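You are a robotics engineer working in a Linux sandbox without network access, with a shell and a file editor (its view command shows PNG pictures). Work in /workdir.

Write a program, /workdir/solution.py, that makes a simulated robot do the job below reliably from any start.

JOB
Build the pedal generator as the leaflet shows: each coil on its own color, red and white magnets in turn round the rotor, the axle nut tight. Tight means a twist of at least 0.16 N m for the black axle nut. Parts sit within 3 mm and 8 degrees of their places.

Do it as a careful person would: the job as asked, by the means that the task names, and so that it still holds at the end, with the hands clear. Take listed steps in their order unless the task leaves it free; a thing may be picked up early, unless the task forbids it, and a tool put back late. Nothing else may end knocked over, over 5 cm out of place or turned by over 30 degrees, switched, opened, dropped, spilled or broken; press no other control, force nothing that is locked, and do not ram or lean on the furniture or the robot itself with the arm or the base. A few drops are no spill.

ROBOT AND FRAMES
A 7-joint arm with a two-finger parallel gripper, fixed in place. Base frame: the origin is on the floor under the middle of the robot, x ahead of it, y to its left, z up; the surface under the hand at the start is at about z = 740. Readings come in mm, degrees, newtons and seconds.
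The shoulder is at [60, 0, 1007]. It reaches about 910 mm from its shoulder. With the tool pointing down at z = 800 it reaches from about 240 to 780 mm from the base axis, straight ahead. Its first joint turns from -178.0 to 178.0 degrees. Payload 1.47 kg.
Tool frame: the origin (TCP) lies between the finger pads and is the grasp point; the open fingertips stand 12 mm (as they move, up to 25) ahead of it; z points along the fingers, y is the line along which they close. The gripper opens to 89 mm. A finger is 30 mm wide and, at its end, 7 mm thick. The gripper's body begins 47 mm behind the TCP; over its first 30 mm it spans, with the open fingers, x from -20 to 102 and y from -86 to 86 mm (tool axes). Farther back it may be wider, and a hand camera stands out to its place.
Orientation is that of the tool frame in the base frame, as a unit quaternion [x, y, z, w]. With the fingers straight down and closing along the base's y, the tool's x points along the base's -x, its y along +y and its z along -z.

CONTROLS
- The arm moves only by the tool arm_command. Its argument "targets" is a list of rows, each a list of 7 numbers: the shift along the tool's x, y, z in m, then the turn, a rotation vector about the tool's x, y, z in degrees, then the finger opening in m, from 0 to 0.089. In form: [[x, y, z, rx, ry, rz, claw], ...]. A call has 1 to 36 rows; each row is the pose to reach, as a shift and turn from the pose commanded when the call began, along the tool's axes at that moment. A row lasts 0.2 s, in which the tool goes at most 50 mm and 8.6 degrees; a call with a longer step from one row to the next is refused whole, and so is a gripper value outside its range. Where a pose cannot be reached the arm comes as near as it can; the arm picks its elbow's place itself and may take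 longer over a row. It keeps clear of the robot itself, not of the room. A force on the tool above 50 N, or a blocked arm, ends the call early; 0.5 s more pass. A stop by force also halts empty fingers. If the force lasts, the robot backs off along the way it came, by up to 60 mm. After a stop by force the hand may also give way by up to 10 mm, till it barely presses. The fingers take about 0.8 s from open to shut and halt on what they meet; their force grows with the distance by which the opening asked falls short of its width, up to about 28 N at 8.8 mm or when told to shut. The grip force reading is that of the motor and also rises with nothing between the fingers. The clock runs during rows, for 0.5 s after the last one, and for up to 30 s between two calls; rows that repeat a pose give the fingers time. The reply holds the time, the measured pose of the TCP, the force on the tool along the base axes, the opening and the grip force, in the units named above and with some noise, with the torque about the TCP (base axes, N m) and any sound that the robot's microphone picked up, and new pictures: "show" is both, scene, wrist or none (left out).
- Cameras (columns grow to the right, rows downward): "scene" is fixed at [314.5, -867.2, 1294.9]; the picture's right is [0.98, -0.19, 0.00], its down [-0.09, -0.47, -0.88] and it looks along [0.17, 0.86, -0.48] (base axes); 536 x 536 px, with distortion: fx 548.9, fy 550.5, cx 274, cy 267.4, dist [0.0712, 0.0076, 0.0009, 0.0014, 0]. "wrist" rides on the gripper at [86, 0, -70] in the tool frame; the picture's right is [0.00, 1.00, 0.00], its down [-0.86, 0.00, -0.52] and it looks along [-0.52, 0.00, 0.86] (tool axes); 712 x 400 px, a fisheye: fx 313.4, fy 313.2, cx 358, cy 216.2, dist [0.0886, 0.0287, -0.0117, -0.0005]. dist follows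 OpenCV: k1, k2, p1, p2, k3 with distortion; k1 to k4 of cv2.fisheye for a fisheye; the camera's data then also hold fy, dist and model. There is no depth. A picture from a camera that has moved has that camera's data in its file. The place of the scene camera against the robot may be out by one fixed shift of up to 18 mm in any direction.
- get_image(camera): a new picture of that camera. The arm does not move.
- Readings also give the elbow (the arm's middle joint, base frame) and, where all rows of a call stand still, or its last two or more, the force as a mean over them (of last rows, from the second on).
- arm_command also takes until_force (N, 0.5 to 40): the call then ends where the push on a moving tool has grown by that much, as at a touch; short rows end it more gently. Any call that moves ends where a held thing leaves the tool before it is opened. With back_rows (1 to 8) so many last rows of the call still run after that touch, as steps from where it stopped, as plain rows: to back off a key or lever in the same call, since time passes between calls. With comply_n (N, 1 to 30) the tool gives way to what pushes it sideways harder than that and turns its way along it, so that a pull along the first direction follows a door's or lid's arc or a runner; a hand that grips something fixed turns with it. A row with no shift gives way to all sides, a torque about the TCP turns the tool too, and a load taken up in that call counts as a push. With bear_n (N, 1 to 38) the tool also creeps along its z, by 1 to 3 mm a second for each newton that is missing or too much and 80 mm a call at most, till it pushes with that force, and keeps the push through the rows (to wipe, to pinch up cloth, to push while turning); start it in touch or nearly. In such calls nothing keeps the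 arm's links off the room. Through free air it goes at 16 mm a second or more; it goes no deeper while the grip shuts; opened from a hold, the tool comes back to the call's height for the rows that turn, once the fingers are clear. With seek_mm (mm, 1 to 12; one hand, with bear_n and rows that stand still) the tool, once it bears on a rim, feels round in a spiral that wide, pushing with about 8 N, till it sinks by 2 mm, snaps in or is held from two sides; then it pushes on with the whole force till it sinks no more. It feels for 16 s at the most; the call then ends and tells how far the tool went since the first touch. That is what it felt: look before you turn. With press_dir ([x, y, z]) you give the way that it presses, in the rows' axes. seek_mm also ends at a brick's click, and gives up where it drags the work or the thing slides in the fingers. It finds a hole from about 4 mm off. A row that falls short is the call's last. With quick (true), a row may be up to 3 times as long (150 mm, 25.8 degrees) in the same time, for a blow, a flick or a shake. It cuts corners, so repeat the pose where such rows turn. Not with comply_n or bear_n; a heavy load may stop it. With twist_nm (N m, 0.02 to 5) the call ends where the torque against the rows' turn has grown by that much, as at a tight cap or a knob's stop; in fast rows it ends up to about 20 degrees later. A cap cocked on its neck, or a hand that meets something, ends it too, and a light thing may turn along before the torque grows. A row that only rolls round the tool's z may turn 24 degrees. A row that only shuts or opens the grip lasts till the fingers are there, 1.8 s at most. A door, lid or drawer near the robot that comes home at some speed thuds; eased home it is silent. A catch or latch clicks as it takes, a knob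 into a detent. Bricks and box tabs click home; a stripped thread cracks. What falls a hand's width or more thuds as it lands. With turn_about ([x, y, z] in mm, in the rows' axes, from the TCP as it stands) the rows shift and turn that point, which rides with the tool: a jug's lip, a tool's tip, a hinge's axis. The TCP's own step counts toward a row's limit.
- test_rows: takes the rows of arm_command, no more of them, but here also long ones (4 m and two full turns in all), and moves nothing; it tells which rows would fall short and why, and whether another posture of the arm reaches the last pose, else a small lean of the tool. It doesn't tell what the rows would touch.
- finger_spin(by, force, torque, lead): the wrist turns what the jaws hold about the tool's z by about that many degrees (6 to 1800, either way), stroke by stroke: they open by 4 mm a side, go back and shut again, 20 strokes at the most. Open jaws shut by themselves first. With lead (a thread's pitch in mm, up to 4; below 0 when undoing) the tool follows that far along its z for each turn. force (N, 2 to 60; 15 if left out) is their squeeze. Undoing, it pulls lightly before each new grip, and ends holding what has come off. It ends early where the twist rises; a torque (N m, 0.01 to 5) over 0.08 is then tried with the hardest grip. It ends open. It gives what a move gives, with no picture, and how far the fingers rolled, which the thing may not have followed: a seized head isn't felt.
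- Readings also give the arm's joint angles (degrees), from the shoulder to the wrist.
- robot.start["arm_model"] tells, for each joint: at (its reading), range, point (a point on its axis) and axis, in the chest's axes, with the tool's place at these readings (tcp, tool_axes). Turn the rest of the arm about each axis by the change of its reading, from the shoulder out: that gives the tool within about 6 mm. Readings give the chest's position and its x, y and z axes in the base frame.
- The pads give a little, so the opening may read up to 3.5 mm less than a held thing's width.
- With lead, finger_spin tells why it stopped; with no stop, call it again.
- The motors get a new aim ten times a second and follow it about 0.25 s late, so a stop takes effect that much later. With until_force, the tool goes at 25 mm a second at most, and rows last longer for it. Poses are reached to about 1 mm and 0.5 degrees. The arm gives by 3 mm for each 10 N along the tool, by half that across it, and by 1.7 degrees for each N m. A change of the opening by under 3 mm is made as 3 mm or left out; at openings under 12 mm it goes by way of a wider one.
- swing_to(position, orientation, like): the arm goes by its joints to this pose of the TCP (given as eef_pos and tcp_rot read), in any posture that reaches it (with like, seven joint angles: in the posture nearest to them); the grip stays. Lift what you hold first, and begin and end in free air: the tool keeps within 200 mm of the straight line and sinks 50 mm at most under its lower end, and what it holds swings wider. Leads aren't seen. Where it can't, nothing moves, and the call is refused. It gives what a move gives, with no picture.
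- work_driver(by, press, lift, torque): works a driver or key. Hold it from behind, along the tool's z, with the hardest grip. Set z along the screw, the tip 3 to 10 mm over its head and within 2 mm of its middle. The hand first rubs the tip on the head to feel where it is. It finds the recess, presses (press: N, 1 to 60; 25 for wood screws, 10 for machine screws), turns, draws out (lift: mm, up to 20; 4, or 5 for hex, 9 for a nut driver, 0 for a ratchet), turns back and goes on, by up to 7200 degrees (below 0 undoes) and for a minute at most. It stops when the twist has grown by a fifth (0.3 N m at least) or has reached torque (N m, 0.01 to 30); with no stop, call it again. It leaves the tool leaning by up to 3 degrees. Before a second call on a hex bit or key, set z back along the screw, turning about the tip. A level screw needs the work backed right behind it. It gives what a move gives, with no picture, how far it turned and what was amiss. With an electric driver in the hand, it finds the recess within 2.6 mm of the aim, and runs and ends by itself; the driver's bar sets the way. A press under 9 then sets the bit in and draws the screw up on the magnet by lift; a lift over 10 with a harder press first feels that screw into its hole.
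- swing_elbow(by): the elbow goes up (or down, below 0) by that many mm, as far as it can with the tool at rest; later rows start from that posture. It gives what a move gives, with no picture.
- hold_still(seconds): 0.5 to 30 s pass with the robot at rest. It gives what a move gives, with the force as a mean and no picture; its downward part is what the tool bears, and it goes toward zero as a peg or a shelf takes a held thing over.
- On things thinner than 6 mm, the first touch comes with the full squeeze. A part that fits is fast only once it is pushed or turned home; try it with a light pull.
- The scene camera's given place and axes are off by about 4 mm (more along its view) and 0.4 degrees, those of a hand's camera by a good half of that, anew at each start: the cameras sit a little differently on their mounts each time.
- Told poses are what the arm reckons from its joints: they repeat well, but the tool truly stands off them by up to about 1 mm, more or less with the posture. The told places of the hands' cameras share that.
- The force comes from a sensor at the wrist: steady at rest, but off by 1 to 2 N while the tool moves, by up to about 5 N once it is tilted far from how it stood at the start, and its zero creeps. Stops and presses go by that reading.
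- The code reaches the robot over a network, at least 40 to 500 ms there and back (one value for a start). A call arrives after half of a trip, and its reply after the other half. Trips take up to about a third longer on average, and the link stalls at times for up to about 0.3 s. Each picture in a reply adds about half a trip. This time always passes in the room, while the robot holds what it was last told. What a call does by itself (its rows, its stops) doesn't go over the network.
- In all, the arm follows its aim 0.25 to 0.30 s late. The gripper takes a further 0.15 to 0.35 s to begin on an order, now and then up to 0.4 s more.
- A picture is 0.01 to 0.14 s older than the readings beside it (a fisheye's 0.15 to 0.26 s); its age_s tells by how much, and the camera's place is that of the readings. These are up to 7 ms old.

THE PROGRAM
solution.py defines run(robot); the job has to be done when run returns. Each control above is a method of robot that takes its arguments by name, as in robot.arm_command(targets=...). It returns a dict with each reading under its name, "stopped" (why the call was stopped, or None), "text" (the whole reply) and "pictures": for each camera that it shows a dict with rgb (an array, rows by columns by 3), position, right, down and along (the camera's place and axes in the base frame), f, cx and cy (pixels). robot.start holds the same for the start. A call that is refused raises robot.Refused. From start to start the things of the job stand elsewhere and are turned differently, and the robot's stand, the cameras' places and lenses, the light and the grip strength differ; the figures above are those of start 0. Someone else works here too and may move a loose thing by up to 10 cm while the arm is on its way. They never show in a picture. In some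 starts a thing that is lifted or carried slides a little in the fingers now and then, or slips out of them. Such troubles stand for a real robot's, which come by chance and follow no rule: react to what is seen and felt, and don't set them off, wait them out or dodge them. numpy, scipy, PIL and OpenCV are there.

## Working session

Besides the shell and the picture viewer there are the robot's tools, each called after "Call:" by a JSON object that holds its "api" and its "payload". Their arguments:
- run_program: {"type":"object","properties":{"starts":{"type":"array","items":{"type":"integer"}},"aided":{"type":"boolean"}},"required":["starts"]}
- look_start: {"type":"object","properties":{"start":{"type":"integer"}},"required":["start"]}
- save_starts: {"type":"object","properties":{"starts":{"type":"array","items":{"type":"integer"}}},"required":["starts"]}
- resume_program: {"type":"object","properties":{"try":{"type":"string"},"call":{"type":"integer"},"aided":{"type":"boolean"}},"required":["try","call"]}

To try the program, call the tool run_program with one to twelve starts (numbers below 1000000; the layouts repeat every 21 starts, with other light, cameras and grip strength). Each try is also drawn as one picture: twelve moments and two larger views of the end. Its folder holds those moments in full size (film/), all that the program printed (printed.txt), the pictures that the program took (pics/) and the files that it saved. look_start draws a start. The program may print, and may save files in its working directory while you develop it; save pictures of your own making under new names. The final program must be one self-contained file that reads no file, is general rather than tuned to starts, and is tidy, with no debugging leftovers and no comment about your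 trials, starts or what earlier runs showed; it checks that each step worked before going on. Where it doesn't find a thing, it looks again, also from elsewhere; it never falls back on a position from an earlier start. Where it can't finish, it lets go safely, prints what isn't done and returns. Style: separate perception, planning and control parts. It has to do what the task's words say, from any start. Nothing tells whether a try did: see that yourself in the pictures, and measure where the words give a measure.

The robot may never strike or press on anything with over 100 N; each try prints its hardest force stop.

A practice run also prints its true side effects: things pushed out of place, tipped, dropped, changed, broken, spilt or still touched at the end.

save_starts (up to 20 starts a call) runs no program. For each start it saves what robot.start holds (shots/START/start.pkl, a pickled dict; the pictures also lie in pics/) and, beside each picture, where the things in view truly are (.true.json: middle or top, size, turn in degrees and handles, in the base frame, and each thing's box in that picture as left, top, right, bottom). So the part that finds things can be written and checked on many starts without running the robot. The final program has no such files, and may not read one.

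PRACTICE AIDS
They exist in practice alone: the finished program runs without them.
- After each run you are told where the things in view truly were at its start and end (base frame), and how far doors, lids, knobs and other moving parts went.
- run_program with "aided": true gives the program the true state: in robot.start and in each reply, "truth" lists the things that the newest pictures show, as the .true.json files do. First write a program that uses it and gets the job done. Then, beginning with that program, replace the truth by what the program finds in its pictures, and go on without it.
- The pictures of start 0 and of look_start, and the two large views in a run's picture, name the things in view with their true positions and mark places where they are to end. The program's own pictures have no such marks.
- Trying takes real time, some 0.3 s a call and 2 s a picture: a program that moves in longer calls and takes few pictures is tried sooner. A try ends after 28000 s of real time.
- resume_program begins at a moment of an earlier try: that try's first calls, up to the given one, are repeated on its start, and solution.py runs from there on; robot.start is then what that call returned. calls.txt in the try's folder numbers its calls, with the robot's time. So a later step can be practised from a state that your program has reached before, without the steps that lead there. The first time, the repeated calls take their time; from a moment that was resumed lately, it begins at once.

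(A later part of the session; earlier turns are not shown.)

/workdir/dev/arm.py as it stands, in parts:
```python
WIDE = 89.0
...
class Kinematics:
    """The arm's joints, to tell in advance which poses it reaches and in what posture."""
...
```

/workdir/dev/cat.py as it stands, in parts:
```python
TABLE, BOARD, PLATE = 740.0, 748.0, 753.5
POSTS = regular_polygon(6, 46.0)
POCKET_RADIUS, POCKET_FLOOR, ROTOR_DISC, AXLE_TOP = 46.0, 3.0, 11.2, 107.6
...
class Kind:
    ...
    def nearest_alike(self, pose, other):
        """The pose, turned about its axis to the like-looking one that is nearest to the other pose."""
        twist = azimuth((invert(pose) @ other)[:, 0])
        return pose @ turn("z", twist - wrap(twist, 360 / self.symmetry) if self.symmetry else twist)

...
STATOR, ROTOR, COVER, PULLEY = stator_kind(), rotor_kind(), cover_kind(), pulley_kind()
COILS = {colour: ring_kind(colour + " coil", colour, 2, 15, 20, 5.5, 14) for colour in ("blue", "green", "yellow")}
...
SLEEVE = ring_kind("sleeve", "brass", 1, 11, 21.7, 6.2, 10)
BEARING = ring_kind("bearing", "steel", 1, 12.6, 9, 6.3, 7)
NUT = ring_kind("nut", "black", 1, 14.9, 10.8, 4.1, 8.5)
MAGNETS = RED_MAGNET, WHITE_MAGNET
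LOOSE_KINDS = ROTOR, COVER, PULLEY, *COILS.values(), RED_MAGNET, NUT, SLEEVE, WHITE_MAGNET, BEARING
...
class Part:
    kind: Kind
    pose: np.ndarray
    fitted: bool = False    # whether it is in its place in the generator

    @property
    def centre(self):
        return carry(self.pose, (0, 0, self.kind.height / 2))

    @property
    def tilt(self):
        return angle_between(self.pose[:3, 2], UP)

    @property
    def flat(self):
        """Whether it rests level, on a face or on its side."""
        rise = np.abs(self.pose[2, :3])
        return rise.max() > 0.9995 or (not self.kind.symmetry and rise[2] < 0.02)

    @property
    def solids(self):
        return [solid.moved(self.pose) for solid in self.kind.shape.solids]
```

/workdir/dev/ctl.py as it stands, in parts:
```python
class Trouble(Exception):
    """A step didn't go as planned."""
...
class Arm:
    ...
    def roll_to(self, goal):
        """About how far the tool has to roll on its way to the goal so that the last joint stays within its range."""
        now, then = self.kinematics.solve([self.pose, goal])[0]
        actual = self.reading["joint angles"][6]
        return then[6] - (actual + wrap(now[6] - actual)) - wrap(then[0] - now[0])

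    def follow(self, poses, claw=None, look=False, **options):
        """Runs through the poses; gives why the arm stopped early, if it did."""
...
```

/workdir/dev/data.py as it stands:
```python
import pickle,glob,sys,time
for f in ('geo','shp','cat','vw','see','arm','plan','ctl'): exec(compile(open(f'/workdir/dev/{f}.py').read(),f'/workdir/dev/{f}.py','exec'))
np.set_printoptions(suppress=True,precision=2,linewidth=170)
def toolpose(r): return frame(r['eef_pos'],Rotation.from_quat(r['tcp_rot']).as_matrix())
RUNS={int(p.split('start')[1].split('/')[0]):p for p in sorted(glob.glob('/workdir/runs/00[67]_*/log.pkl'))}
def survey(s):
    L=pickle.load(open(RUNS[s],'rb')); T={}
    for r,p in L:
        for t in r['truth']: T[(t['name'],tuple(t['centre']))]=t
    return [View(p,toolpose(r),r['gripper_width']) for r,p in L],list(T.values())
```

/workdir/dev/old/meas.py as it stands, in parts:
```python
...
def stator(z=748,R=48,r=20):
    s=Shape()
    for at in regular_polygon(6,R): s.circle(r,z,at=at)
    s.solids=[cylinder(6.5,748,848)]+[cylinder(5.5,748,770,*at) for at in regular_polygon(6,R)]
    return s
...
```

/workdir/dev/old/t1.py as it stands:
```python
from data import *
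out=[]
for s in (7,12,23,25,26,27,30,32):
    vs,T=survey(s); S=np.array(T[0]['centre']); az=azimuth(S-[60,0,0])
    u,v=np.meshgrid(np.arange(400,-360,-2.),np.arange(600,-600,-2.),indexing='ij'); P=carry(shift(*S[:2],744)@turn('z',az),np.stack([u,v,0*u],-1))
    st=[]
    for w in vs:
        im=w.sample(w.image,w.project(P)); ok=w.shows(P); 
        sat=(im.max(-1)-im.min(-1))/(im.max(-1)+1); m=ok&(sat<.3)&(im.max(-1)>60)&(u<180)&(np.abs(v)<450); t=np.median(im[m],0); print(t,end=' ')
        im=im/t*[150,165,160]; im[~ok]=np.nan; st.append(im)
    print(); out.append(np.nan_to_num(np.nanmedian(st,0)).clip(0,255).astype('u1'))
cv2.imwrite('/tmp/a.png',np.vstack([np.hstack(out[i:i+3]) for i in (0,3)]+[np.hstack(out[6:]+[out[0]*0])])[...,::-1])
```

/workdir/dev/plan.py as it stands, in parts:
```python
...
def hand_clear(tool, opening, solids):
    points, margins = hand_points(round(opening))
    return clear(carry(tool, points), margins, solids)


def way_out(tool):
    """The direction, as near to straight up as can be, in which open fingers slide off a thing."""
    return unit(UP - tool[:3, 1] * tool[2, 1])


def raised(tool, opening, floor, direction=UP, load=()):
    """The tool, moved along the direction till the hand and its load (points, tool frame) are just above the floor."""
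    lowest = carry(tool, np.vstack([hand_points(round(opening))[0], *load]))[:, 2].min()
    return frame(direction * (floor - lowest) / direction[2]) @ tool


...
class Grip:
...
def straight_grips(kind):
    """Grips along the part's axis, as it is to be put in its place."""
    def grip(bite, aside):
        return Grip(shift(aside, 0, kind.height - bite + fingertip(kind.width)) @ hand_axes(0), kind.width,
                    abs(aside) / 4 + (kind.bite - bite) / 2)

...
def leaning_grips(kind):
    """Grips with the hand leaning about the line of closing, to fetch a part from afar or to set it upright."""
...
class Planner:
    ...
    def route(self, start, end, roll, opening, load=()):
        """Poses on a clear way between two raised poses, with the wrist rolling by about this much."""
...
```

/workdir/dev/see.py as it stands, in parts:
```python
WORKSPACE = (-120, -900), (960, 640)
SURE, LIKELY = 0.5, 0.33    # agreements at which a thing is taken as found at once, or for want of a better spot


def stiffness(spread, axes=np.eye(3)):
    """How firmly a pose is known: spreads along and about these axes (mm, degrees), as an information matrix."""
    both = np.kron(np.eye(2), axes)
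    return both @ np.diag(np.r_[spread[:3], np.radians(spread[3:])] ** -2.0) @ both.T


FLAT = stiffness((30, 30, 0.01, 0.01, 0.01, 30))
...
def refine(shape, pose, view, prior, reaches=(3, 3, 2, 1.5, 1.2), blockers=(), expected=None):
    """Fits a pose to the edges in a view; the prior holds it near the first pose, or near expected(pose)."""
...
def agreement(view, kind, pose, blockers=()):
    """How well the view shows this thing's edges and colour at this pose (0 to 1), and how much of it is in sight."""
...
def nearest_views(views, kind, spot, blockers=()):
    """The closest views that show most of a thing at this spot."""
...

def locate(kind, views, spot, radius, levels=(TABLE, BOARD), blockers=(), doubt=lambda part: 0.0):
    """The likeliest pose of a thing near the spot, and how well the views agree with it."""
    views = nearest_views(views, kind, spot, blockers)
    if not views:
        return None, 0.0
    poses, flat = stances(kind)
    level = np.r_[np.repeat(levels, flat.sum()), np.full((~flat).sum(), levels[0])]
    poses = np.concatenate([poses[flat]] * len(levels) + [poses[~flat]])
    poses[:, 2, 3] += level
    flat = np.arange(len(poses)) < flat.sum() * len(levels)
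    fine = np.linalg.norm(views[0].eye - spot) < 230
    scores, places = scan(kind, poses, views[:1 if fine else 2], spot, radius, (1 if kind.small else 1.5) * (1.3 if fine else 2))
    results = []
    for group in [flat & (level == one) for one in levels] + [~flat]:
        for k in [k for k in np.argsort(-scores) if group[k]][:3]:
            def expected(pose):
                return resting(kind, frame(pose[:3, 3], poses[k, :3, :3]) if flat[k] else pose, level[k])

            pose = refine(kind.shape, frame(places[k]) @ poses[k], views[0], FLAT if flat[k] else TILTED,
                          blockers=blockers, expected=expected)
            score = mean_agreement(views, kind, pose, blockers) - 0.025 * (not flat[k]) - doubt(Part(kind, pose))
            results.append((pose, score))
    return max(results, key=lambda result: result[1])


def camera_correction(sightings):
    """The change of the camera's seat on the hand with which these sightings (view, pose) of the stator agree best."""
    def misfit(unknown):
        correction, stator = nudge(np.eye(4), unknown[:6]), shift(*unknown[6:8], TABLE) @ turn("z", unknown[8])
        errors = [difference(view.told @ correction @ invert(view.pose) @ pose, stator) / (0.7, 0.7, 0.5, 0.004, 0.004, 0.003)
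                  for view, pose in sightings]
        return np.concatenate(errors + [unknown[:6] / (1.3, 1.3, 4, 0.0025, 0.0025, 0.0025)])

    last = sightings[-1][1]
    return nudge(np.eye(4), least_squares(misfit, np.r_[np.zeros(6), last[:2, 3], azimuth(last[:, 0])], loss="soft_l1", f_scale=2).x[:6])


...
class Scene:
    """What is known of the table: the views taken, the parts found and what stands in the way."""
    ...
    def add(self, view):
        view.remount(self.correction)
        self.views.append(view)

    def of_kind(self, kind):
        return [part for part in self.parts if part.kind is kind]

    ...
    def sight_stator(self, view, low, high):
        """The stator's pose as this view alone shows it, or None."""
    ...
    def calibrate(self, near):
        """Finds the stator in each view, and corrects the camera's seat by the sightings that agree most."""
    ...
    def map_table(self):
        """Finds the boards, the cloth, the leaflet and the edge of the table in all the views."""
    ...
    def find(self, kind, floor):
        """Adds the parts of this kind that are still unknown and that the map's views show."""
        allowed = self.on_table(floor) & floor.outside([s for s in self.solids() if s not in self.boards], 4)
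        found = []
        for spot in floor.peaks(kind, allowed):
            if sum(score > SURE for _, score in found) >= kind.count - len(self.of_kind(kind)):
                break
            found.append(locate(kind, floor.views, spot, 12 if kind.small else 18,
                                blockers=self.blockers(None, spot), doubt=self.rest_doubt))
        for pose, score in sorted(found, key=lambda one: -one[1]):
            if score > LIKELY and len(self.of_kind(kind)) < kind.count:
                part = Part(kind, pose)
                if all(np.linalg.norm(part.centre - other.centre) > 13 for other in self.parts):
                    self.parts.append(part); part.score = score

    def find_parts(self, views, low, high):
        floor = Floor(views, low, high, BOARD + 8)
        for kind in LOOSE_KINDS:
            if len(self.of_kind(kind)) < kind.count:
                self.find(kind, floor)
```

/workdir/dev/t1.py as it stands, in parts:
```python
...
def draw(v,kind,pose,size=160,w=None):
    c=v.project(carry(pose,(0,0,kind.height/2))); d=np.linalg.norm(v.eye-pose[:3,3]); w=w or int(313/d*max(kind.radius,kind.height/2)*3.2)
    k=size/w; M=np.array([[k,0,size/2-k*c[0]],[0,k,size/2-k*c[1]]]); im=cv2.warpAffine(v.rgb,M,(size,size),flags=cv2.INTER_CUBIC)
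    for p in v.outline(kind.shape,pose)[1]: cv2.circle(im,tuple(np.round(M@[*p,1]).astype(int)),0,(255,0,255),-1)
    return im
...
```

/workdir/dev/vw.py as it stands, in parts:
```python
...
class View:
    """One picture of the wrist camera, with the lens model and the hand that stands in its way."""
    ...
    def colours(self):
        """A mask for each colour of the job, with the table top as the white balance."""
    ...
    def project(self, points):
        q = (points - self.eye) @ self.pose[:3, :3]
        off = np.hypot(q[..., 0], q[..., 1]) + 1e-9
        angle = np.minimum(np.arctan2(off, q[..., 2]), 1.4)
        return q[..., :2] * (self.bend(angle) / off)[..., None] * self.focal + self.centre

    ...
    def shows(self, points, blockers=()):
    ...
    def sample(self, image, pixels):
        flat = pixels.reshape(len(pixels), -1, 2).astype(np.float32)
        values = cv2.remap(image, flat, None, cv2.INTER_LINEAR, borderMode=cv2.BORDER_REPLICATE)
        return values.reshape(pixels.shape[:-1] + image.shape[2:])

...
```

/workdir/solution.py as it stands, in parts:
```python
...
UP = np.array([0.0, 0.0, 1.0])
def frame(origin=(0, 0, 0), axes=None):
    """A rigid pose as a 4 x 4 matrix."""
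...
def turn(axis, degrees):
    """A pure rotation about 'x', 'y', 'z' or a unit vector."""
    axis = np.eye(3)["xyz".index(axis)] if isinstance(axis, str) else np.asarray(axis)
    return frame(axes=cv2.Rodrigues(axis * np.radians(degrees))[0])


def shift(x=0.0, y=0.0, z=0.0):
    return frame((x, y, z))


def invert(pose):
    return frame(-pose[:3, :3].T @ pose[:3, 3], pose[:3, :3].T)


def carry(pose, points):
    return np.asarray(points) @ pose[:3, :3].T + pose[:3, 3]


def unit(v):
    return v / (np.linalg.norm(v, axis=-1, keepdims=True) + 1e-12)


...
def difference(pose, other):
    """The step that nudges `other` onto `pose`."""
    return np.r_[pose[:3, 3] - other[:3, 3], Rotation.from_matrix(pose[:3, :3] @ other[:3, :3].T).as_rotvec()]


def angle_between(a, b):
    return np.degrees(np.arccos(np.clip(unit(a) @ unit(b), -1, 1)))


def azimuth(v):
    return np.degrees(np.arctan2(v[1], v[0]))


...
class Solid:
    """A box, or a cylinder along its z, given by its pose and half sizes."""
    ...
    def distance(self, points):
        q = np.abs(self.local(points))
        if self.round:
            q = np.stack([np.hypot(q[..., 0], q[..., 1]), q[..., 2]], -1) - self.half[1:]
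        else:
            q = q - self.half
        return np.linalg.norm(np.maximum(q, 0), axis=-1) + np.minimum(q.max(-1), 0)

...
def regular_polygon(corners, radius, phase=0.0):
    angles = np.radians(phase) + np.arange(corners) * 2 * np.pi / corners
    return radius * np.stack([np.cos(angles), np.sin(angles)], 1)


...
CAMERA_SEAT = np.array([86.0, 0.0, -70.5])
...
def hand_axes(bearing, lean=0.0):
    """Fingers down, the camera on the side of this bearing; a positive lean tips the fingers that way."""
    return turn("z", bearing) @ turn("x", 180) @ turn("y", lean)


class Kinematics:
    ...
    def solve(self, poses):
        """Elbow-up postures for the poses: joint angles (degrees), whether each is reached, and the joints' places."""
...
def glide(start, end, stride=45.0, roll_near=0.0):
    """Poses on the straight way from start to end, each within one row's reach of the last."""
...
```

```bash
cd /workdir/dev
python3 - <<'E'
c=open('cat.py').read()
c=c.replace('''    fitted: bool = False    # whether it is in its place in the generator
''','''    since: int = 0          # the first view that shows it where it is now
    fitted: bool = False    # whether it is in its place in the generator
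''')
open('cat.py','w').write(c)
s=open('see.py').read()
s=s.replace('''def camera_correction(''','''def lettering(views, pose, normal):
    """The contrast on the magnet's face with this normal in the view that shows it best, and how well that is."""
    half = np.array([11, 7, 8.5])
    patch = (np.mgrid[-1:1:9j, -1:1:9j, -1:1:9j].reshape(3, -1).T * (1 - np.abs(normal)) * (4.5, 4, 4)) + normal * half
    patch, best = carry(pose, patch + (0, 0, half[2])), (0.0, 0.0)
    for view in views:
        way = view.eye - patch.mean(0)
        quality = unit(way) @ pose[:3, :3] @ normal * 300 / np.linalg.norm(way)
        if quality > best[1] and view.shows(patch).all():
            dark, bright = np.percentile(view.sample(view.image, view.project(patch))[..., 1], (8, 92))
            best = (bright - dark) / (bright + 30), quality
    return best


def letter_up(views, pose):
    """The magnet's pose with its z out of the lettered end."""
    (top, top_seen), (bottom, bottom_seen) = lettering(views, pose, UP), lettering(views, pose, -UP)
    right = top > LETTER if top_seen > bottom_seen else bottom < LETTER
    return pose if right else pose @ shift(z=17) @ turn("x", 180)


def camera_correction(''')
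s=s.replace('''def stiffness(''','''LETTER = 0.2                # the least contrast of a magnet's letter


def stiffness(''',1).replace("better spot\n\n\nLETTER","better spot\nLETTER")
s=s.replace('''            results.append((pose, score))
    return max(results, key=lambda result: result[1])''','''            if kind in MAGNETS:
                sides = [lettering(views, pose, normal) for normal in np.vstack([np.eye(3)[:2], -np.eye(3)[:2]])]
                score -= 0.1 * any(contrast > 1.5 * LETTER and quality > 0.6 for contrast, quality in sides)
            results.append((pose, score))
    return max(results, key=lambda result: result[1])''')
s=s.replace('''                part = Part(kind, pose)
                if all(''','''                part = Part(kind, letter_up(floor.views, pose) if kind in MAGNETS else pose, self.views.index(floor.views[0]))
                if all(''')
s+='''
    def refit(self, part, view):
        """Takes a loose part's pose from a new view; tells whether it is still about where it was."""
        views, blockers = self.views[part.since:], self.blockers(part, part.centre)
        others = nearest_views([one for one in views if one is not view], part.kind, part.centre, blockers)
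        pose, _ = locate(part.kind, [view] + others[:2], part.centre, 6, blockers=blockers, doubt=self.rest_doubt, ranked=True)
        score, in_sight = agreement(view, part.kind, pose, blockers)
        note("refit", part.kind.name, Part(part.kind, pose).centre - part.centre, "tilt %.0f>%.0f score %.2f %.2f" % (part.tilt, Part(part.kind, pose).tilt, score, in_sight))
        if score > LIKELY:
            part.pose = letter_up(views, pose) if part.kind in MAGNETS else pose
        return score > LIKELY

    def ring_colours(self):
        """The colour of the ring round each post."""
        def vote(post, colour):
            ring = carry(self.stator.pose, np.c_[post + regular_polygon(16, 16), np.full(16, PLATE - TABLE)])
            return sum(view.sample(view.colours[colour], view.project(ring))[:, 0] @ view.shows(ring).astype(float) for view in views)

        views = [view for view in self.views if agreement(view, STATOR, self.stator.pose)[0] > LIKELY]
        return [max(COILS, key=lambda colour: vote(post, colour)) for post in POSTS]
'''
s=s.replace("view.project(ring))[:, 0] @","view.project(ring)) @")
s=s.replace('''doubt=lambda part: 0.0):
    """The likeliest pose of a thing near the spot, and how well the views agree with it."""
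    views = nearest_views(views, kind, spot, blockers)
''','''doubt=lambda part: 0.0, ranked=False):
    """The likeliest pose of a thing near the spot, and how well the views agree with it."""
    views = views if ranked else nearest_views(views, kind, spot, blockers)
''')
open('see.py','w').write(s)
E
cat > job.py <<'E'
# Where the camera goes to see the table: ahead of and beside the stator, its height, its bearing and the hand's lean.
SURVEY = [(-110, 70, 260, 145, -5), (-150, 240, 290, 115, 24), (90, 320, 290, 70, 22), (100, 90, 280, 25, 12),
          (-90, 0, 280, 0, 15), (60, -70, 270, -25, 28), (90, -320, 290, -70, 22), (-150, -240, 290, -115, 24),
          (-110, -70, 260, -145, -5)]


@dataclass(eq=False)
class Seat:
    """A part's place: its pose on the stator or the rotor, and how far above it the part meets its post or pocket."""
    kind: Kind
    base: Kind
    pose: np.ndarray
    entry: float
    drop: float = 0.0

    @property
    def tight(self):
        return self.kind in (*MAGNETS, COVER, PULLEY)


class Builder:
    def __init__(self, robot):
        self.scene = Scene()
        self.arm = Arm(robot, self.scene)
        self.planner = Planner(self.arm.kinematics, self.scene)
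        self.held = self.in_hand = None

    def base(self, seat):
        return self.scene.stator if seat.base is STATOR else self.scene.of_kind(ROTOR)[0]

    def load(self):
        return [carry(self.in_hand, self.held.kind.shape.edges[::5, 0])] if self.held else []

    def move(self, poses, claw=None, look=False, **options):
        stopped = self.arm.follow(poses, claw, look, **options)
        miss = difference(self.arm.pose, poses[-1])
        if stopped or np.abs(miss * (1, 1, 1, 57, 57, 57)).max() > 1.5:
            note("  move", stopped, miss * (1, 1, 1, 57, 57, 57), self.arm.reading["joint angles"])
        return stopped

    def travel(self, goal, claw=None):
        """Rises, goes over everything to the goal and takes a view there."""
        start, gap = self.arm.pose, self.arm.opening
        top = raised(start, gap, TRAVEL_FLOOR, way_out(start), self.load())
        poses = [top] if top[2, 3] > start[2, 3] + 1 else []
        poses += self.planner.route((poses + [start])[0], goal, self.arm.roll_to(goal), gap, self.load()) if self.scene.stator else glide(start, goal, 45, self.arm.roll_to(goal))
        self.move(poses, claw, look=True)
        return self.arm.view()

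    def look_from(self, camera):
        """Takes a view with the camera as near to this pose as the arm can bring it."""
        tool = camera @ frame(-CAMERA_SEAT)
        outward = unit((tool[:3, 3] - self.arm.kinematics.shoulder) * (1, 1, 0))
        tools = [frame(outward * step) @ tool for step in sorted(range(-300, 200, 20), key=abs)]
        reached = self.arm.kinematics.solve(tools)[1]
        tools = [one for one, fine in zip(tools, reached) if fine and hand_clear(one, WIDE, self.scene.fixtures)]
        return self.travel(tools[0], WIDE) if tools else None

    def survey(self):
        scene, shoulder = self.scene, self.arm.kinematics.shoulder
        side = -np.sign(self.arm.reading["joint angles"][6])
        pose = scene.sight_stator(self.arm.view(), *WORKSPACE)
        for bearing in (-25, -60, 10):
            if pose is None:
                pose = scene.sight_stator(self.look_from(turn("z", bearing) @ shift(400, 0, 1120) @ hand_axes(100 * side, 25)), *WORKSPACE)
        centre = shift(*pose[:2, 3], TABLE) @ turn("z", azimuth(pose[:3, 3] - shoulder))
        for ahead, beside, height, bearing, lean in SURVEY:
            self.look_from(centre @ shift(ahead, side * beside, height) @ hand_axes(side * bearing, lean))
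        scene.calibrate(centre[:3, 3])
        scene.map_table()
        scene.find_parts(scene.views[1:], *WORKSPACE)
        note("found", len(scene.parts), "mount", difference(scene.correction, np.eye(4)) * (1, 1, 1, 57, 57, 57))

    def goals(self, seat):
        pose = frame(UP * seat.drop) @ self.base(seat).pose @ seat.pose
        if seat.kind is ROTOR:
            inward = azimuth(self.arm.kinematics.shoulder - pose[:3, 3])
            return [frame(pose[:3, 3]) @ turn("z", inward + 22.5 + spin) for spin in range(0, 360, 45)]
        return [pose @ turn("z", spin) for spin in range(0, 360, 360 // seat.kind.symmetry if seat.kind.symmetry else 15)]

    def spare_goals(self, part):
        """Upright poses on bare table within easy reach, and what speaks against each."""
        solids, shoulder = self.scene.solids(without=[part]), self.arm.kinematics.shoulder
        toward = azimuth(self.scene.stator.centre - shoulder)
        spots = np.array([carry(shift(*shoulder[:2], TABLE + 4) @ turn("z", toward + bearing), (radius, 0, 0))
                          for radius in range(300, 620, 20) for bearing in range(-60, 61, 4)])
        room = np.min([solid.distance(spots) + 25 * (solid in self.scene.boards) for solid in solids], 0) - part.kind.radius
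        edge = np.array([cv2.pointPolygonTest(self.scene.table_edge, tuple(spot[:2]), True) for spot in spots])
        cost = -np.minimum(np.minimum(room, edge - part.kind.radius), 65) + np.linalg.norm(spots - self.scene.stator.centre, axis=1) / 30 \
            + np.abs(np.linalg.norm((spots - shoulder)[:, :2], axis=1) - 420) / 10
        chosen = []
        for k in np.argsort(cost):
            if len(chosen) < 2 and room[k] > 30 and all(np.linalg.norm(spots[k] - other) > 120 for other in chosen):
                chosen.append(spots[k])
        return [shift(*spot[:2], TABLE) @ turn("z", spin) for spot in chosen for spin in range(0, 360, 30)]

    def plan(self, part, seat):
        """A transfer straight to the seat or, failing that, to a spare spot; and whether it is the former."""
        transfer = self.planner.transfer(part, straight_grips(part.kind), self.goals(seat)) if part.tilt < 50 or part.kind.reversible else None
        if transfer:
            return transfer, True
        return self.planner.transfer(part, leaning_grips(part.kind), self.spare_goals(part)), False

    def pick(self, part, seat):
        transfer, direct = self.plan(part, seat)
        for _ in range(3):
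            view = self.travel(raised(transfer.pick, transfer.gap, TRAVEL_FLOOR, way_out(transfer.pick)), transfer.gap + 10)
            if not self.scene.refit(part, view):
                raise Trouble("gone")
            transfer, direct = self.plan(part, seat)
            if np.degrees(np.linalg.norm(difference(transfer.pick, self.arm.pose)[3:])) < 40:
                break
        pick, out = transfer.pick, way_out(transfer.pick)
        self.move([raised(pick, transfer.gap, TRAVEL_FLOOR, out), frame(out * 18) @ pick], transfer.gap)
        self.move([pick], until_force=8)
        note("  at pick", difference(self.arm.pose, pick) * (1, 1, 1, 57, 57, 57), "gap %.1f/%.1f" % (self.arm.opening, transfer.gap), self.arm.reading["joint angles"])
        self.move([self.arm.pose] * 2, 0)
        note("  grip", self.arm.opening, self.arm.reading["gripper_force"], self.arm.reading["wrist_force"], self.arm.reading["ft_torque"], "direct", direct)
        self.held = part
        self.in_hand = invert(self.arm.pose) @ pick @ invert(transfer.grip.tool)
        self.scene.parts.remove(part)
        return transfer, direct

    def fit_in_hand(self, view):
        kind, tool = self.held.kind, self.arm.pose
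        prior = stiffness((2, 1, 0.3, 0.5, 1.5, 1.5), tool[:3, :3])
        pose = refine(kind.shape, tool @ self.in_hand, view, prior, (5, 4, 3, 2, 1.5, 1.2))
        note("  in hand", difference(invert(tool) @ pose, self.in_hand) * (1, 1, 1, 57, 57, 57), "%.2f %.2f" % agreement(view, kind, pose))
        self.in_hand = invert(tool) @ pose
        return Part(kind, pose)

    def fit_base(self, base, view, blockers):
        blockers = blockers + [solid for part in (self.scene.stator, *self.scene.parts) if part is not base and (part.fitted or part.kind is STATOR) for solid in part.solids]
        pose = refine(base.kind.shape, base.pose, view, FLAT, (6, 4, 3, 2, 1.5, 1.2), blockers)
        note("  base", difference(pose, base.pose) * (1, 1, 1, 57, 57, 57), "%.2f %.2f" % agreement(view, base.kind, pose, blockers))
        for part in self.scene.parts:
            if part.fitted and part is not base and (base.kind is STATOR or part.centre[2] > base.pose[2, 3]):
                part.pose = pose @ invert(base.pose) @ part.pose
        base.pose = pose

    def aim(self, seat, view):
        """The tool pose that puts the held part in its seat, from a view of both."""
        part = self.fit_in_hand(view)
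        self.fit_base(self.base(seat), view, part.solids)
        goal = frame(UP * seat.drop) @ self.base(seat).pose @ seat.pose
        goal = goal @ turn("z", azimuth((invert(goal) @ part.pose)[:, 0])) if seat.kind is ROTOR else seat.kind.nearest_alike(goal, part.pose)
        return goal @ invert(self.in_hand)

    def insert(self, transfer, seat):
        view = self.travel(raised(transfer.place, self.arm.opening, TRAVEL_FLOOR, UP, self.load()))
        tool = self.aim(seat, view)
        above = UP * (seat.entry - seat.drop + 2.5)
        self.move([frame(UP * (self.arm.pose[2, 3] - tool[2, 3])) @ tool, frame(above) @ tool], look=seat.tight)
        for attempt in range(5):
            if seat.tight:
                tool = self.aim(seat, self.arm.view())
                self.move([frame(above) @ tool] * 2)
            note("  above", difference(self.arm.pose, frame(above) @ tool) * (1, 1, 1, 57, 57, 57), self.arm.reading["joint angles"])
            stopped = self.arm.follow([frame(UP * (0 if seat.drop else -2)) @ tool], until_force=5)
            left = self.arm.pose[2, 3] - tool[2, 3]
            note("  down", stopped, difference(self.arm.pose, tool) * (1, 1, 1, 57, 57, 57), self.arm.reading["wrist_force"], self.arm.reading["ft_torque"])
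            if left < 2.5:
                break
            self.move([self.arm.pose], look=True)
            if not seat.tight:
                tool = self.aim(seat, self.arm.view())
                self.move([frame(UP * 3) @ self.arm.pose, frame(above) @ tool])
        else:
            raise Trouble("blocked")
        return frame(-UP * seat.drop) @ tool @ self.in_hand

    def release(self, pose, width):
        part, self.held = self.held, None
        part.pose, part.since = pose, len(self.scene.views)
        self.scene.parts.append(part)
        self.move([self.arm.pose] * 2, width + 4)
        self.move([raised(self.arm.pose, width + 4, TRAVEL_FLOOR, way_out(self.arm.pose))], look=True)
        return self.arm.view()

    def fit(self, seat):
        for _ in range(4):
            part = min((part for part in self.scene.of_kind(seat.kind) if not part.fitted), key=lambda part: part.since == 0)
            transfer, direct = self.pick(part, seat)
            if direct:
                view = self.release(self.insert(transfer, seat), transfer.grip.width)
                part.fitted = True
                blockers = self.scene.blockers(part, part.centre)
                pose = refine(part.kind.shape, part.pose, view, stiffness((2, 2, 2, 3, 3, 5)), blockers=blockers)
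                note("  placed", difference(pose, part.pose) * (1, 1, 1, 57, 57, 57), "%.2f %.2f" % agreement(view, part.kind, pose, blockers), pose[2, 3].round(1))
                return
            view = self.travel(raised(transfer.place, self.arm.opening, TRAVEL_FLOOR, UP, self.load()))
            self.fit_in_hand(view)
            self.move([frame(UP * 8) @ transfer.place])
            stopped = self.arm.follow([frame(UP * -3) @ transfer.place], until_force=3)
            note("  set down", stopped, difference(self.arm.pose, transfer.place)[:3])
            self.release(transfer.goal, transfer.grip.width + 6)

    def seats(self):
        inward = (invert(self.scene.stator.pose) @ (*self.arm.kinematics.shoulder, 1))[:2]
        posts = sorted(zip(POSTS, self.scene.ring_colours()), key=lambda one: -one[0] @ inward)
        plate = PLATE - TABLE
        seats = [Seat(COILS[colour], STATOR, shift(*post, plate), 18.8) for post, colour in posts]
        seats += [Seat(SLEEVE, STATOR, shift(z=plate), AXLE_TOP - plate, 13), Seat(ROTOR, STATOR, shift(z=plate + SLEEVE.height), AXLE_TOP - 35)]
        seats += [Seat(MAGNETS[k % 2], ROTOR, turn("z", 45 * k) @ shift(POCKET_RADIUS, 0, POCKET_FLOOR), ROTOR_DISC - POCKET_FLOOR) for k in range(8)]
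        return seats + [Seat(COVER, ROTOR, shift(z=20), 31.7), Seat(PULLEY, ROTOR, shift(z=35), 16.7), Seat(BEARING, ROTOR, shift(z=51.7), 21)]
E
cat > hook.py <<'E'
# ---- dev harness
import pickle, time, traceback, os
np.set_printoptions(suppress=True, precision=2, linewidth=200)
class Spy:
    def __init__(self, robot): self.r, self.start, self.n, self.log = robot, robot.start, 0, []
    def __getattr__(self, name):
        def call(**k):
            r = getattr(self.r, name)(**k); self.n += 1; self.t = r.get('time_s', getattr(self, 't', 0)); return r
        return call
SPY = None
def note(*a):
    if SPY is not None: print('%d %.0f' % (SPY.n, getattr(SPY, 't', 0)), *[np.round(x, 2) if isinstance(x, (np.ndarray, list)) else x for x in a])
KINDS = {k.name: k for k in (STATOR, *LOOSE_KINDS)}
def snap(b):
    sc = b.scene; P = lambda p: p and (p.kind.name, p.pose.copy(), p.since, p.fitted)
    return dict(n=SPY.n if SPY else 0, stator=P(sc.stator), parts=[P(p) for p in sc.parts], held=P(b.held), in_hand=b.in_hand, solids=[[(s.pose, s.half) for s in l] for l in (sc.boards, sc.fixtures)],
                edge=sc.table_edge, corr=sc.correction, nviews=len(sc.views), claw=b.arm.claw)
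def restore(b, s, pics):
    sc = b.scene; P = lambda p: p and Part(KINDS[p[0]], *p[1:])
    sc.stator, sc.parts, b.held, b.in_hand = P(s['stator']), [P(p) for p in s['parts']], P(s['held']), s['in_hand']
    sc.boards, sc.fixtures = [[Solid(*x) for x in l] for l in s['solids']]; sc.table_edge, sc.correction, b.arm.claw = s['edge'], s['corr'], s['claw']
    sc.views = []
    for p in pics[:s['nviews']]: sc.add(View(*p))
_init = View.__init__
def _keep(self, *a): self.raw = a; _init(self, *a)
View.__init__ = _keep
def dev_run(robot, body, resume=None):
    global SPY
    SPY = Spy(robot); snaps = {}; L = None
    if resume:
        L = pickle.load(open(resume[0], 'rb')); SPY.start = dict(L['start'], **{k: v for k, v in robot.start.items() if k != 'arm_model'})
    b = Builder(SPY)
    if resume: restore(b, L['snaps'][resume[1]], L['pics']); SPY.n = L['snaps'][resume[1]]['n']; b.extra = L['extra']
    def mark(tag): snaps[tag] = snap(b); note('==', tag)
    try: body(b, mark)
    except Exception: traceback.print_exc(limit=-4)
    pickle.dump(dict(start={k: v for k, v in SPY.start.items() if k != 'pictures'}, snaps=snaps, pics=[v.raw for v in b.scene.views], extra=getattr(b, 'extra', None)), open('log.pkl', 'wb'))
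E
cat > mk.sh <<'E'
#!/bin/bash
cd /workdir/dev; for f in geo shp cat vw see arm plan ctl job hook $1; do cat $f.py; echo; echo; done > ../solution.py; python3 -c "exec(open('/workdir/solution.py').read())"
E
chmod +x mk.sh
sed -i "s/'plan','ctl')/'plan','ctl','job','hook')/" data.py
cat > t5.py <<'E'
from data import *
def load(s):
    st=pickle.load(open(f'/workdir/shots/{s%21}/start.pkl','rb')); b=Builder(type('R',(),dict(start=st)))
    d=pickle.load(open(f'scene{s}.pkl','rb')); sc=b.scene; sc.stator=Part(STATOR,d['stator']); sc.parts=[Part(KINDS[n],p) for n,p in d['parts']]
    sc.boards,sc.fixtures=[[Solid(*x) for x in l] for l in d['solids']]; sc.table_edge=d['edge']; sc.ring_colours=lambda:['yellow','green','blue']*2
    for p in sc.parts:
        if p.tilt>135: p.pose=p.pose@shift(z=p.kind.height)@turn('x',180)
    return b
for s in map(int,sys.argv[1:]):
    b=load(s); sc=b.scene; out=[]; t0=time.time()
    for seat in b.seats()+[Seat(NUT,ROTOR,shift(z=60.7),12)]:
        part=[p for p in sc.of_kind(seat.kind) if not p.fitted][0]; txt=''
        for k in range(3):
            t1=time.time(); tr,direct=b.plan(part,seat)
            if tr is None: txt+=' FAIL(t%.0f r%.0f)'%(part.tilt,np.hypot(*(part.centre[:2]-[60,0]))); part.pose=b.goals(seat)[0]; part.fitted=True; break
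            j=b.arm.kinematics.solve([tr.pick,tr.place])[0][:,6]
            if not direct or tr.grip.cost>0 or np.abs(j).max()>160: txt+=' %s(t%.0f c%.1f J%.0f,%.0f l%.0f,%.0f %.0fs)'%('d' if direct else 'R',part.tilt,tr.grip.cost,*j,angle_between(tr.pick[:3,2],-UP),angle_between(tr.place[:3,2],-UP),time.time()-t1)
            part.pose=frame(-UP*seat.drop*direct)@tr.goal
            if direct: part.fitted=True; break
        if txt: out.append(seat.kind.name[:7]+txt)
    print(s,'%.0fs'%(time.time()-t0),'; '.join(out))
E
(python3 t5.py 7 12 22 23 24 25 > /tmp/o1 2>&1 & python3 t5.py 26 27 29 30 31 32 > /tmp/o2 2>&1; wait); cat /tmp/o1 /tmp/o2
cat > t6.py <<'E'
from data import *
for s in range(24):
    st=pickle.load(open(f'/workdir/shots/{s}/start.pkl','rb')); v=View(st['pictures']['wrist'],toolpose(st),89); p=Scene().sight_stator(v,*WORKSPACE); print(s,None if p is None else p[:3,3].round(),end='; ')
E
python3 t6.py
```

```text
7 12s yellow  R(t0 c1.4 J4,6 l0,0 2s); yellow  d(t0 c0.5 J-7,-3 l0,0 1s); sleeve R(t90 c5.4 J43,156 l30,60 2s) d(t0 c1.2 J2,-1 l0,0 1s); red mag d(t0 c2.0 J-129,-62 l0,0 0s); cover R(t5 c3.7 J-55,-137 l31,36 3s)
12 14s green c d(t0 c1.5 J-170,3 l0,0 1s); sleeve R(t90 c5.4 J-110,155 l30,60 2s) d(t0 c1.2 J5,4 l0,0 1s); rotor R(t0 c0.8 J-23,9 l12,12 1s); red mag FAIL(t90 r756); white m FAIL(t90 r613); red mag R(t0 c1.6 J-6,10 l12,12 1s); cover R(t0 c4.5 J-60,-136 l36,36 4s); pulley R(t0 c1.6 J17,10 l12,12 2s)
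22 17s blue co R(t25 c2.7 J-160,-2 l12,24 3s); green c d(t0 c0.5 J-6,-3 l0,0 1s); sleeve d(t0 c1.2 J-2,-1 l0,0 2s); rotor R(t0 c0.8 J17,23 l12,12 1s); cover R(t0 c3.6 J8,100 l24,24 4s); pulley R(t17 c3.5 J15,-137 l21,36 3s)
23 9s green c R(t22 c3.2 J-169,2 l14,36 2s) d(t0 c0.5 J3,-0 l0,0 0s); sleeve d(t0 c1.2 J0,1 l0,0 1s); rotor R(t0 c0.8 J-34,2 l12,12 0s); cover R(t0 c3.2 J-7,-17 l24,24 2s)
24 8s green c d(t25 c0.5 J141,4 l25,0 0s); sleeve d(t0 c1.2 J1,6 l0,0 2s); rotor d(t0 c0.8 J-154,-22 l0,0 0s); white m FAIL(t90 r431); cover R(t0 c1.8 J24,28 l12,12 1s); bearing d(t31 c1.5 J-110,-7 l31,0 0s)
25 16s green c d(t0 c0.5 J-3,-5 l0,0 1s); sleeve d(t0 c1.2 J-29,-4 l0,0 1s); rotor R(t0 c0.8 J22,-6 l12,12 1s); white m FAIL(t90 r560); red mag R(t0 c3.2 J-13,16 l24,24 2s); cover R(t0 c4.5 J60,136 l36,36 4s)
26 10s yellow  d(t0 c2.0 J-9,-60 l0,0 0s); green c d(t24 c0.5 J57,-7 l24,0 0s); sleeve d(t0 c1.2 J-12,-7 l0,0 2s); cover R(t6 c3.1 J2,103 l22,24 3s); bearing R(t36 c2.6 J-104,1 l24,12 1s)
27 12s blue co d(t24 c0.5 J50,-15 l24,0 0s); green c d(t20 c0.5 J72,-4 l20,0 0s); sleeve FAIL(t90 r686); white m R(t0 c2.4 J43,-17 l12,12 1s); cover R(t0 c4.5 J-61,-137 l36,36 4s); pulley d(t0 c0.8 J-124,22 l0,0 0s); bearing d(t0 c2.0 J109,7 l0,0 1s)
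29 10s yellow  d(t0 c0.5 J6,7 l0,0 1s); sleeve FAIL(t90 r692); red mag FAIL(t90 r704); cover R(t0 c1.8 J-30,-27 l12,12 1s)
30 9s green c d(t18 c0.5 J64,-5 l18,0 0s); sleeve d(t0 c1.2 J1,-2 l0,0 2s); rotor d(t0 c0.8 J-145,22 l0,0 0s); red mag FAIL(t90 r664); cover R(t0 c1.8 J-33,-28 l12,12 2s); nut FAIL(t90 r234)
31 5s green c d(t0 c0.5 J-3,3 l0,0 0s); sleeve d(t0 c1.2 J3,4 l0,0 1s); rotor R(t6 c0.8 J-5,-23 l7,12 0s); cover R(t0 c1.8 J21,27 l12,12 1s)
32 10s green c d(t0 c0.5 J1,7 l0,0 0s); sleeve d(t0 c1.2 J-10,-6 l0,0 1s); rotor R(t6 c1.3 J-30,-87 l20,24 0s); red mag R(t38 c4.9 J44,149 l10,48 2s); cover R(t0 c3.2 J15,10 l24,24 2s); pulley R(t0 c1.6 J7,8 l12,12 1s)
0 [549. -14. 735.]; 1 [ 414. -417.  738.]; 2 [ 381. -392.  740.]; 3 [527.  -1. 737.]; 4 [ 616. -176.  740.]; 5 [ 505. -116.  734.]; 6 [ 551. -168.  741.]; 7 [582. -78. 740.]; 8 [ 490. -121.  739.]; 9 [537. -46. 738.]; 10 [546. -72. 740.]; 11 [651. -70. 739.]; 12 [ 427. -532.  738.]; 13 [522. -54. 739.]; 14 [529.  31. 736.]; 15 [531. -68. 738.]; 16 [531. -25. 735.]; 17 [ 530. -115.  734.]; 18 [555.  30. 738.]; 19 [511. -20. 739.]; 20 [ 515. -157.  737.]; 21 [548. -13. 737.]; 22 [ 412. -418.  737.]; 23 [ 386. -390.  736.]; 
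```

```bash
cd /workdir/dev
cat > t3.py <<'E'
from t1 import *
vs,T=survey(30); d=pickle.load(open('scene30.pkl','rb')); out=[]
p=[p for n,p in d['parts'] if n=='nut'][0]; print(p[:3,3], d['edge'][:,0].T)
for v in nearest_views(vs,NUT,p[:3,3]): out.append(draw(v,NUT,p,300,200)); print(agreement(v,NUT,p))
cv2.imwrite('/tmp/b.png',np.hstack(out[:4])[...,::-1])
st=pickle.load(open(f'/workdir/shots/0/start.pkl','rb')); K=Kinematics(st)
for z in (775,880):
  for b in (0,90,180):
    print(z,b,[int(max([0]+list(np.arange(300,900,5)[K.solve([shift(60+r,0,z)@turn('y',-l)@hand_axes(b) for r in np.arange(300,900,5)])[1]]))) for l in (-30,-15,0,6,12,24,36)])
E
python3 t3.py
```

```text
[167.1  213.61 754.9 ] [[ 958.  882.  538.  522.  484.  352.  138.  136.  136.  186.  188.  248.  270.  310.  392.  466.  486.  762.  958.]
 [ 318.  454.  544.  546.  550.  550.  472.  470.  452. -554. -564. -680. -682. -682. -676. -670. -668. -628. -498.]]
(np.float64(0.10183063333863465), 1.0)
(np.float64(0.08483752626802932), 1.0)
775 0 [585, 655, 720, 745, 770, 815, 845]
775 90 [585, 655, 720, 745, 770, 815, 845]
775 180 [585, 655, 720, 745, 770, 815, 845]
880 0 [575, 640, 710, 735, 765, 810, 850]
880 90 [575, 640, 710, 735, 765, 810, 850]
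880 180 [575, 640, 710, 735, 765, 810, 850]
```

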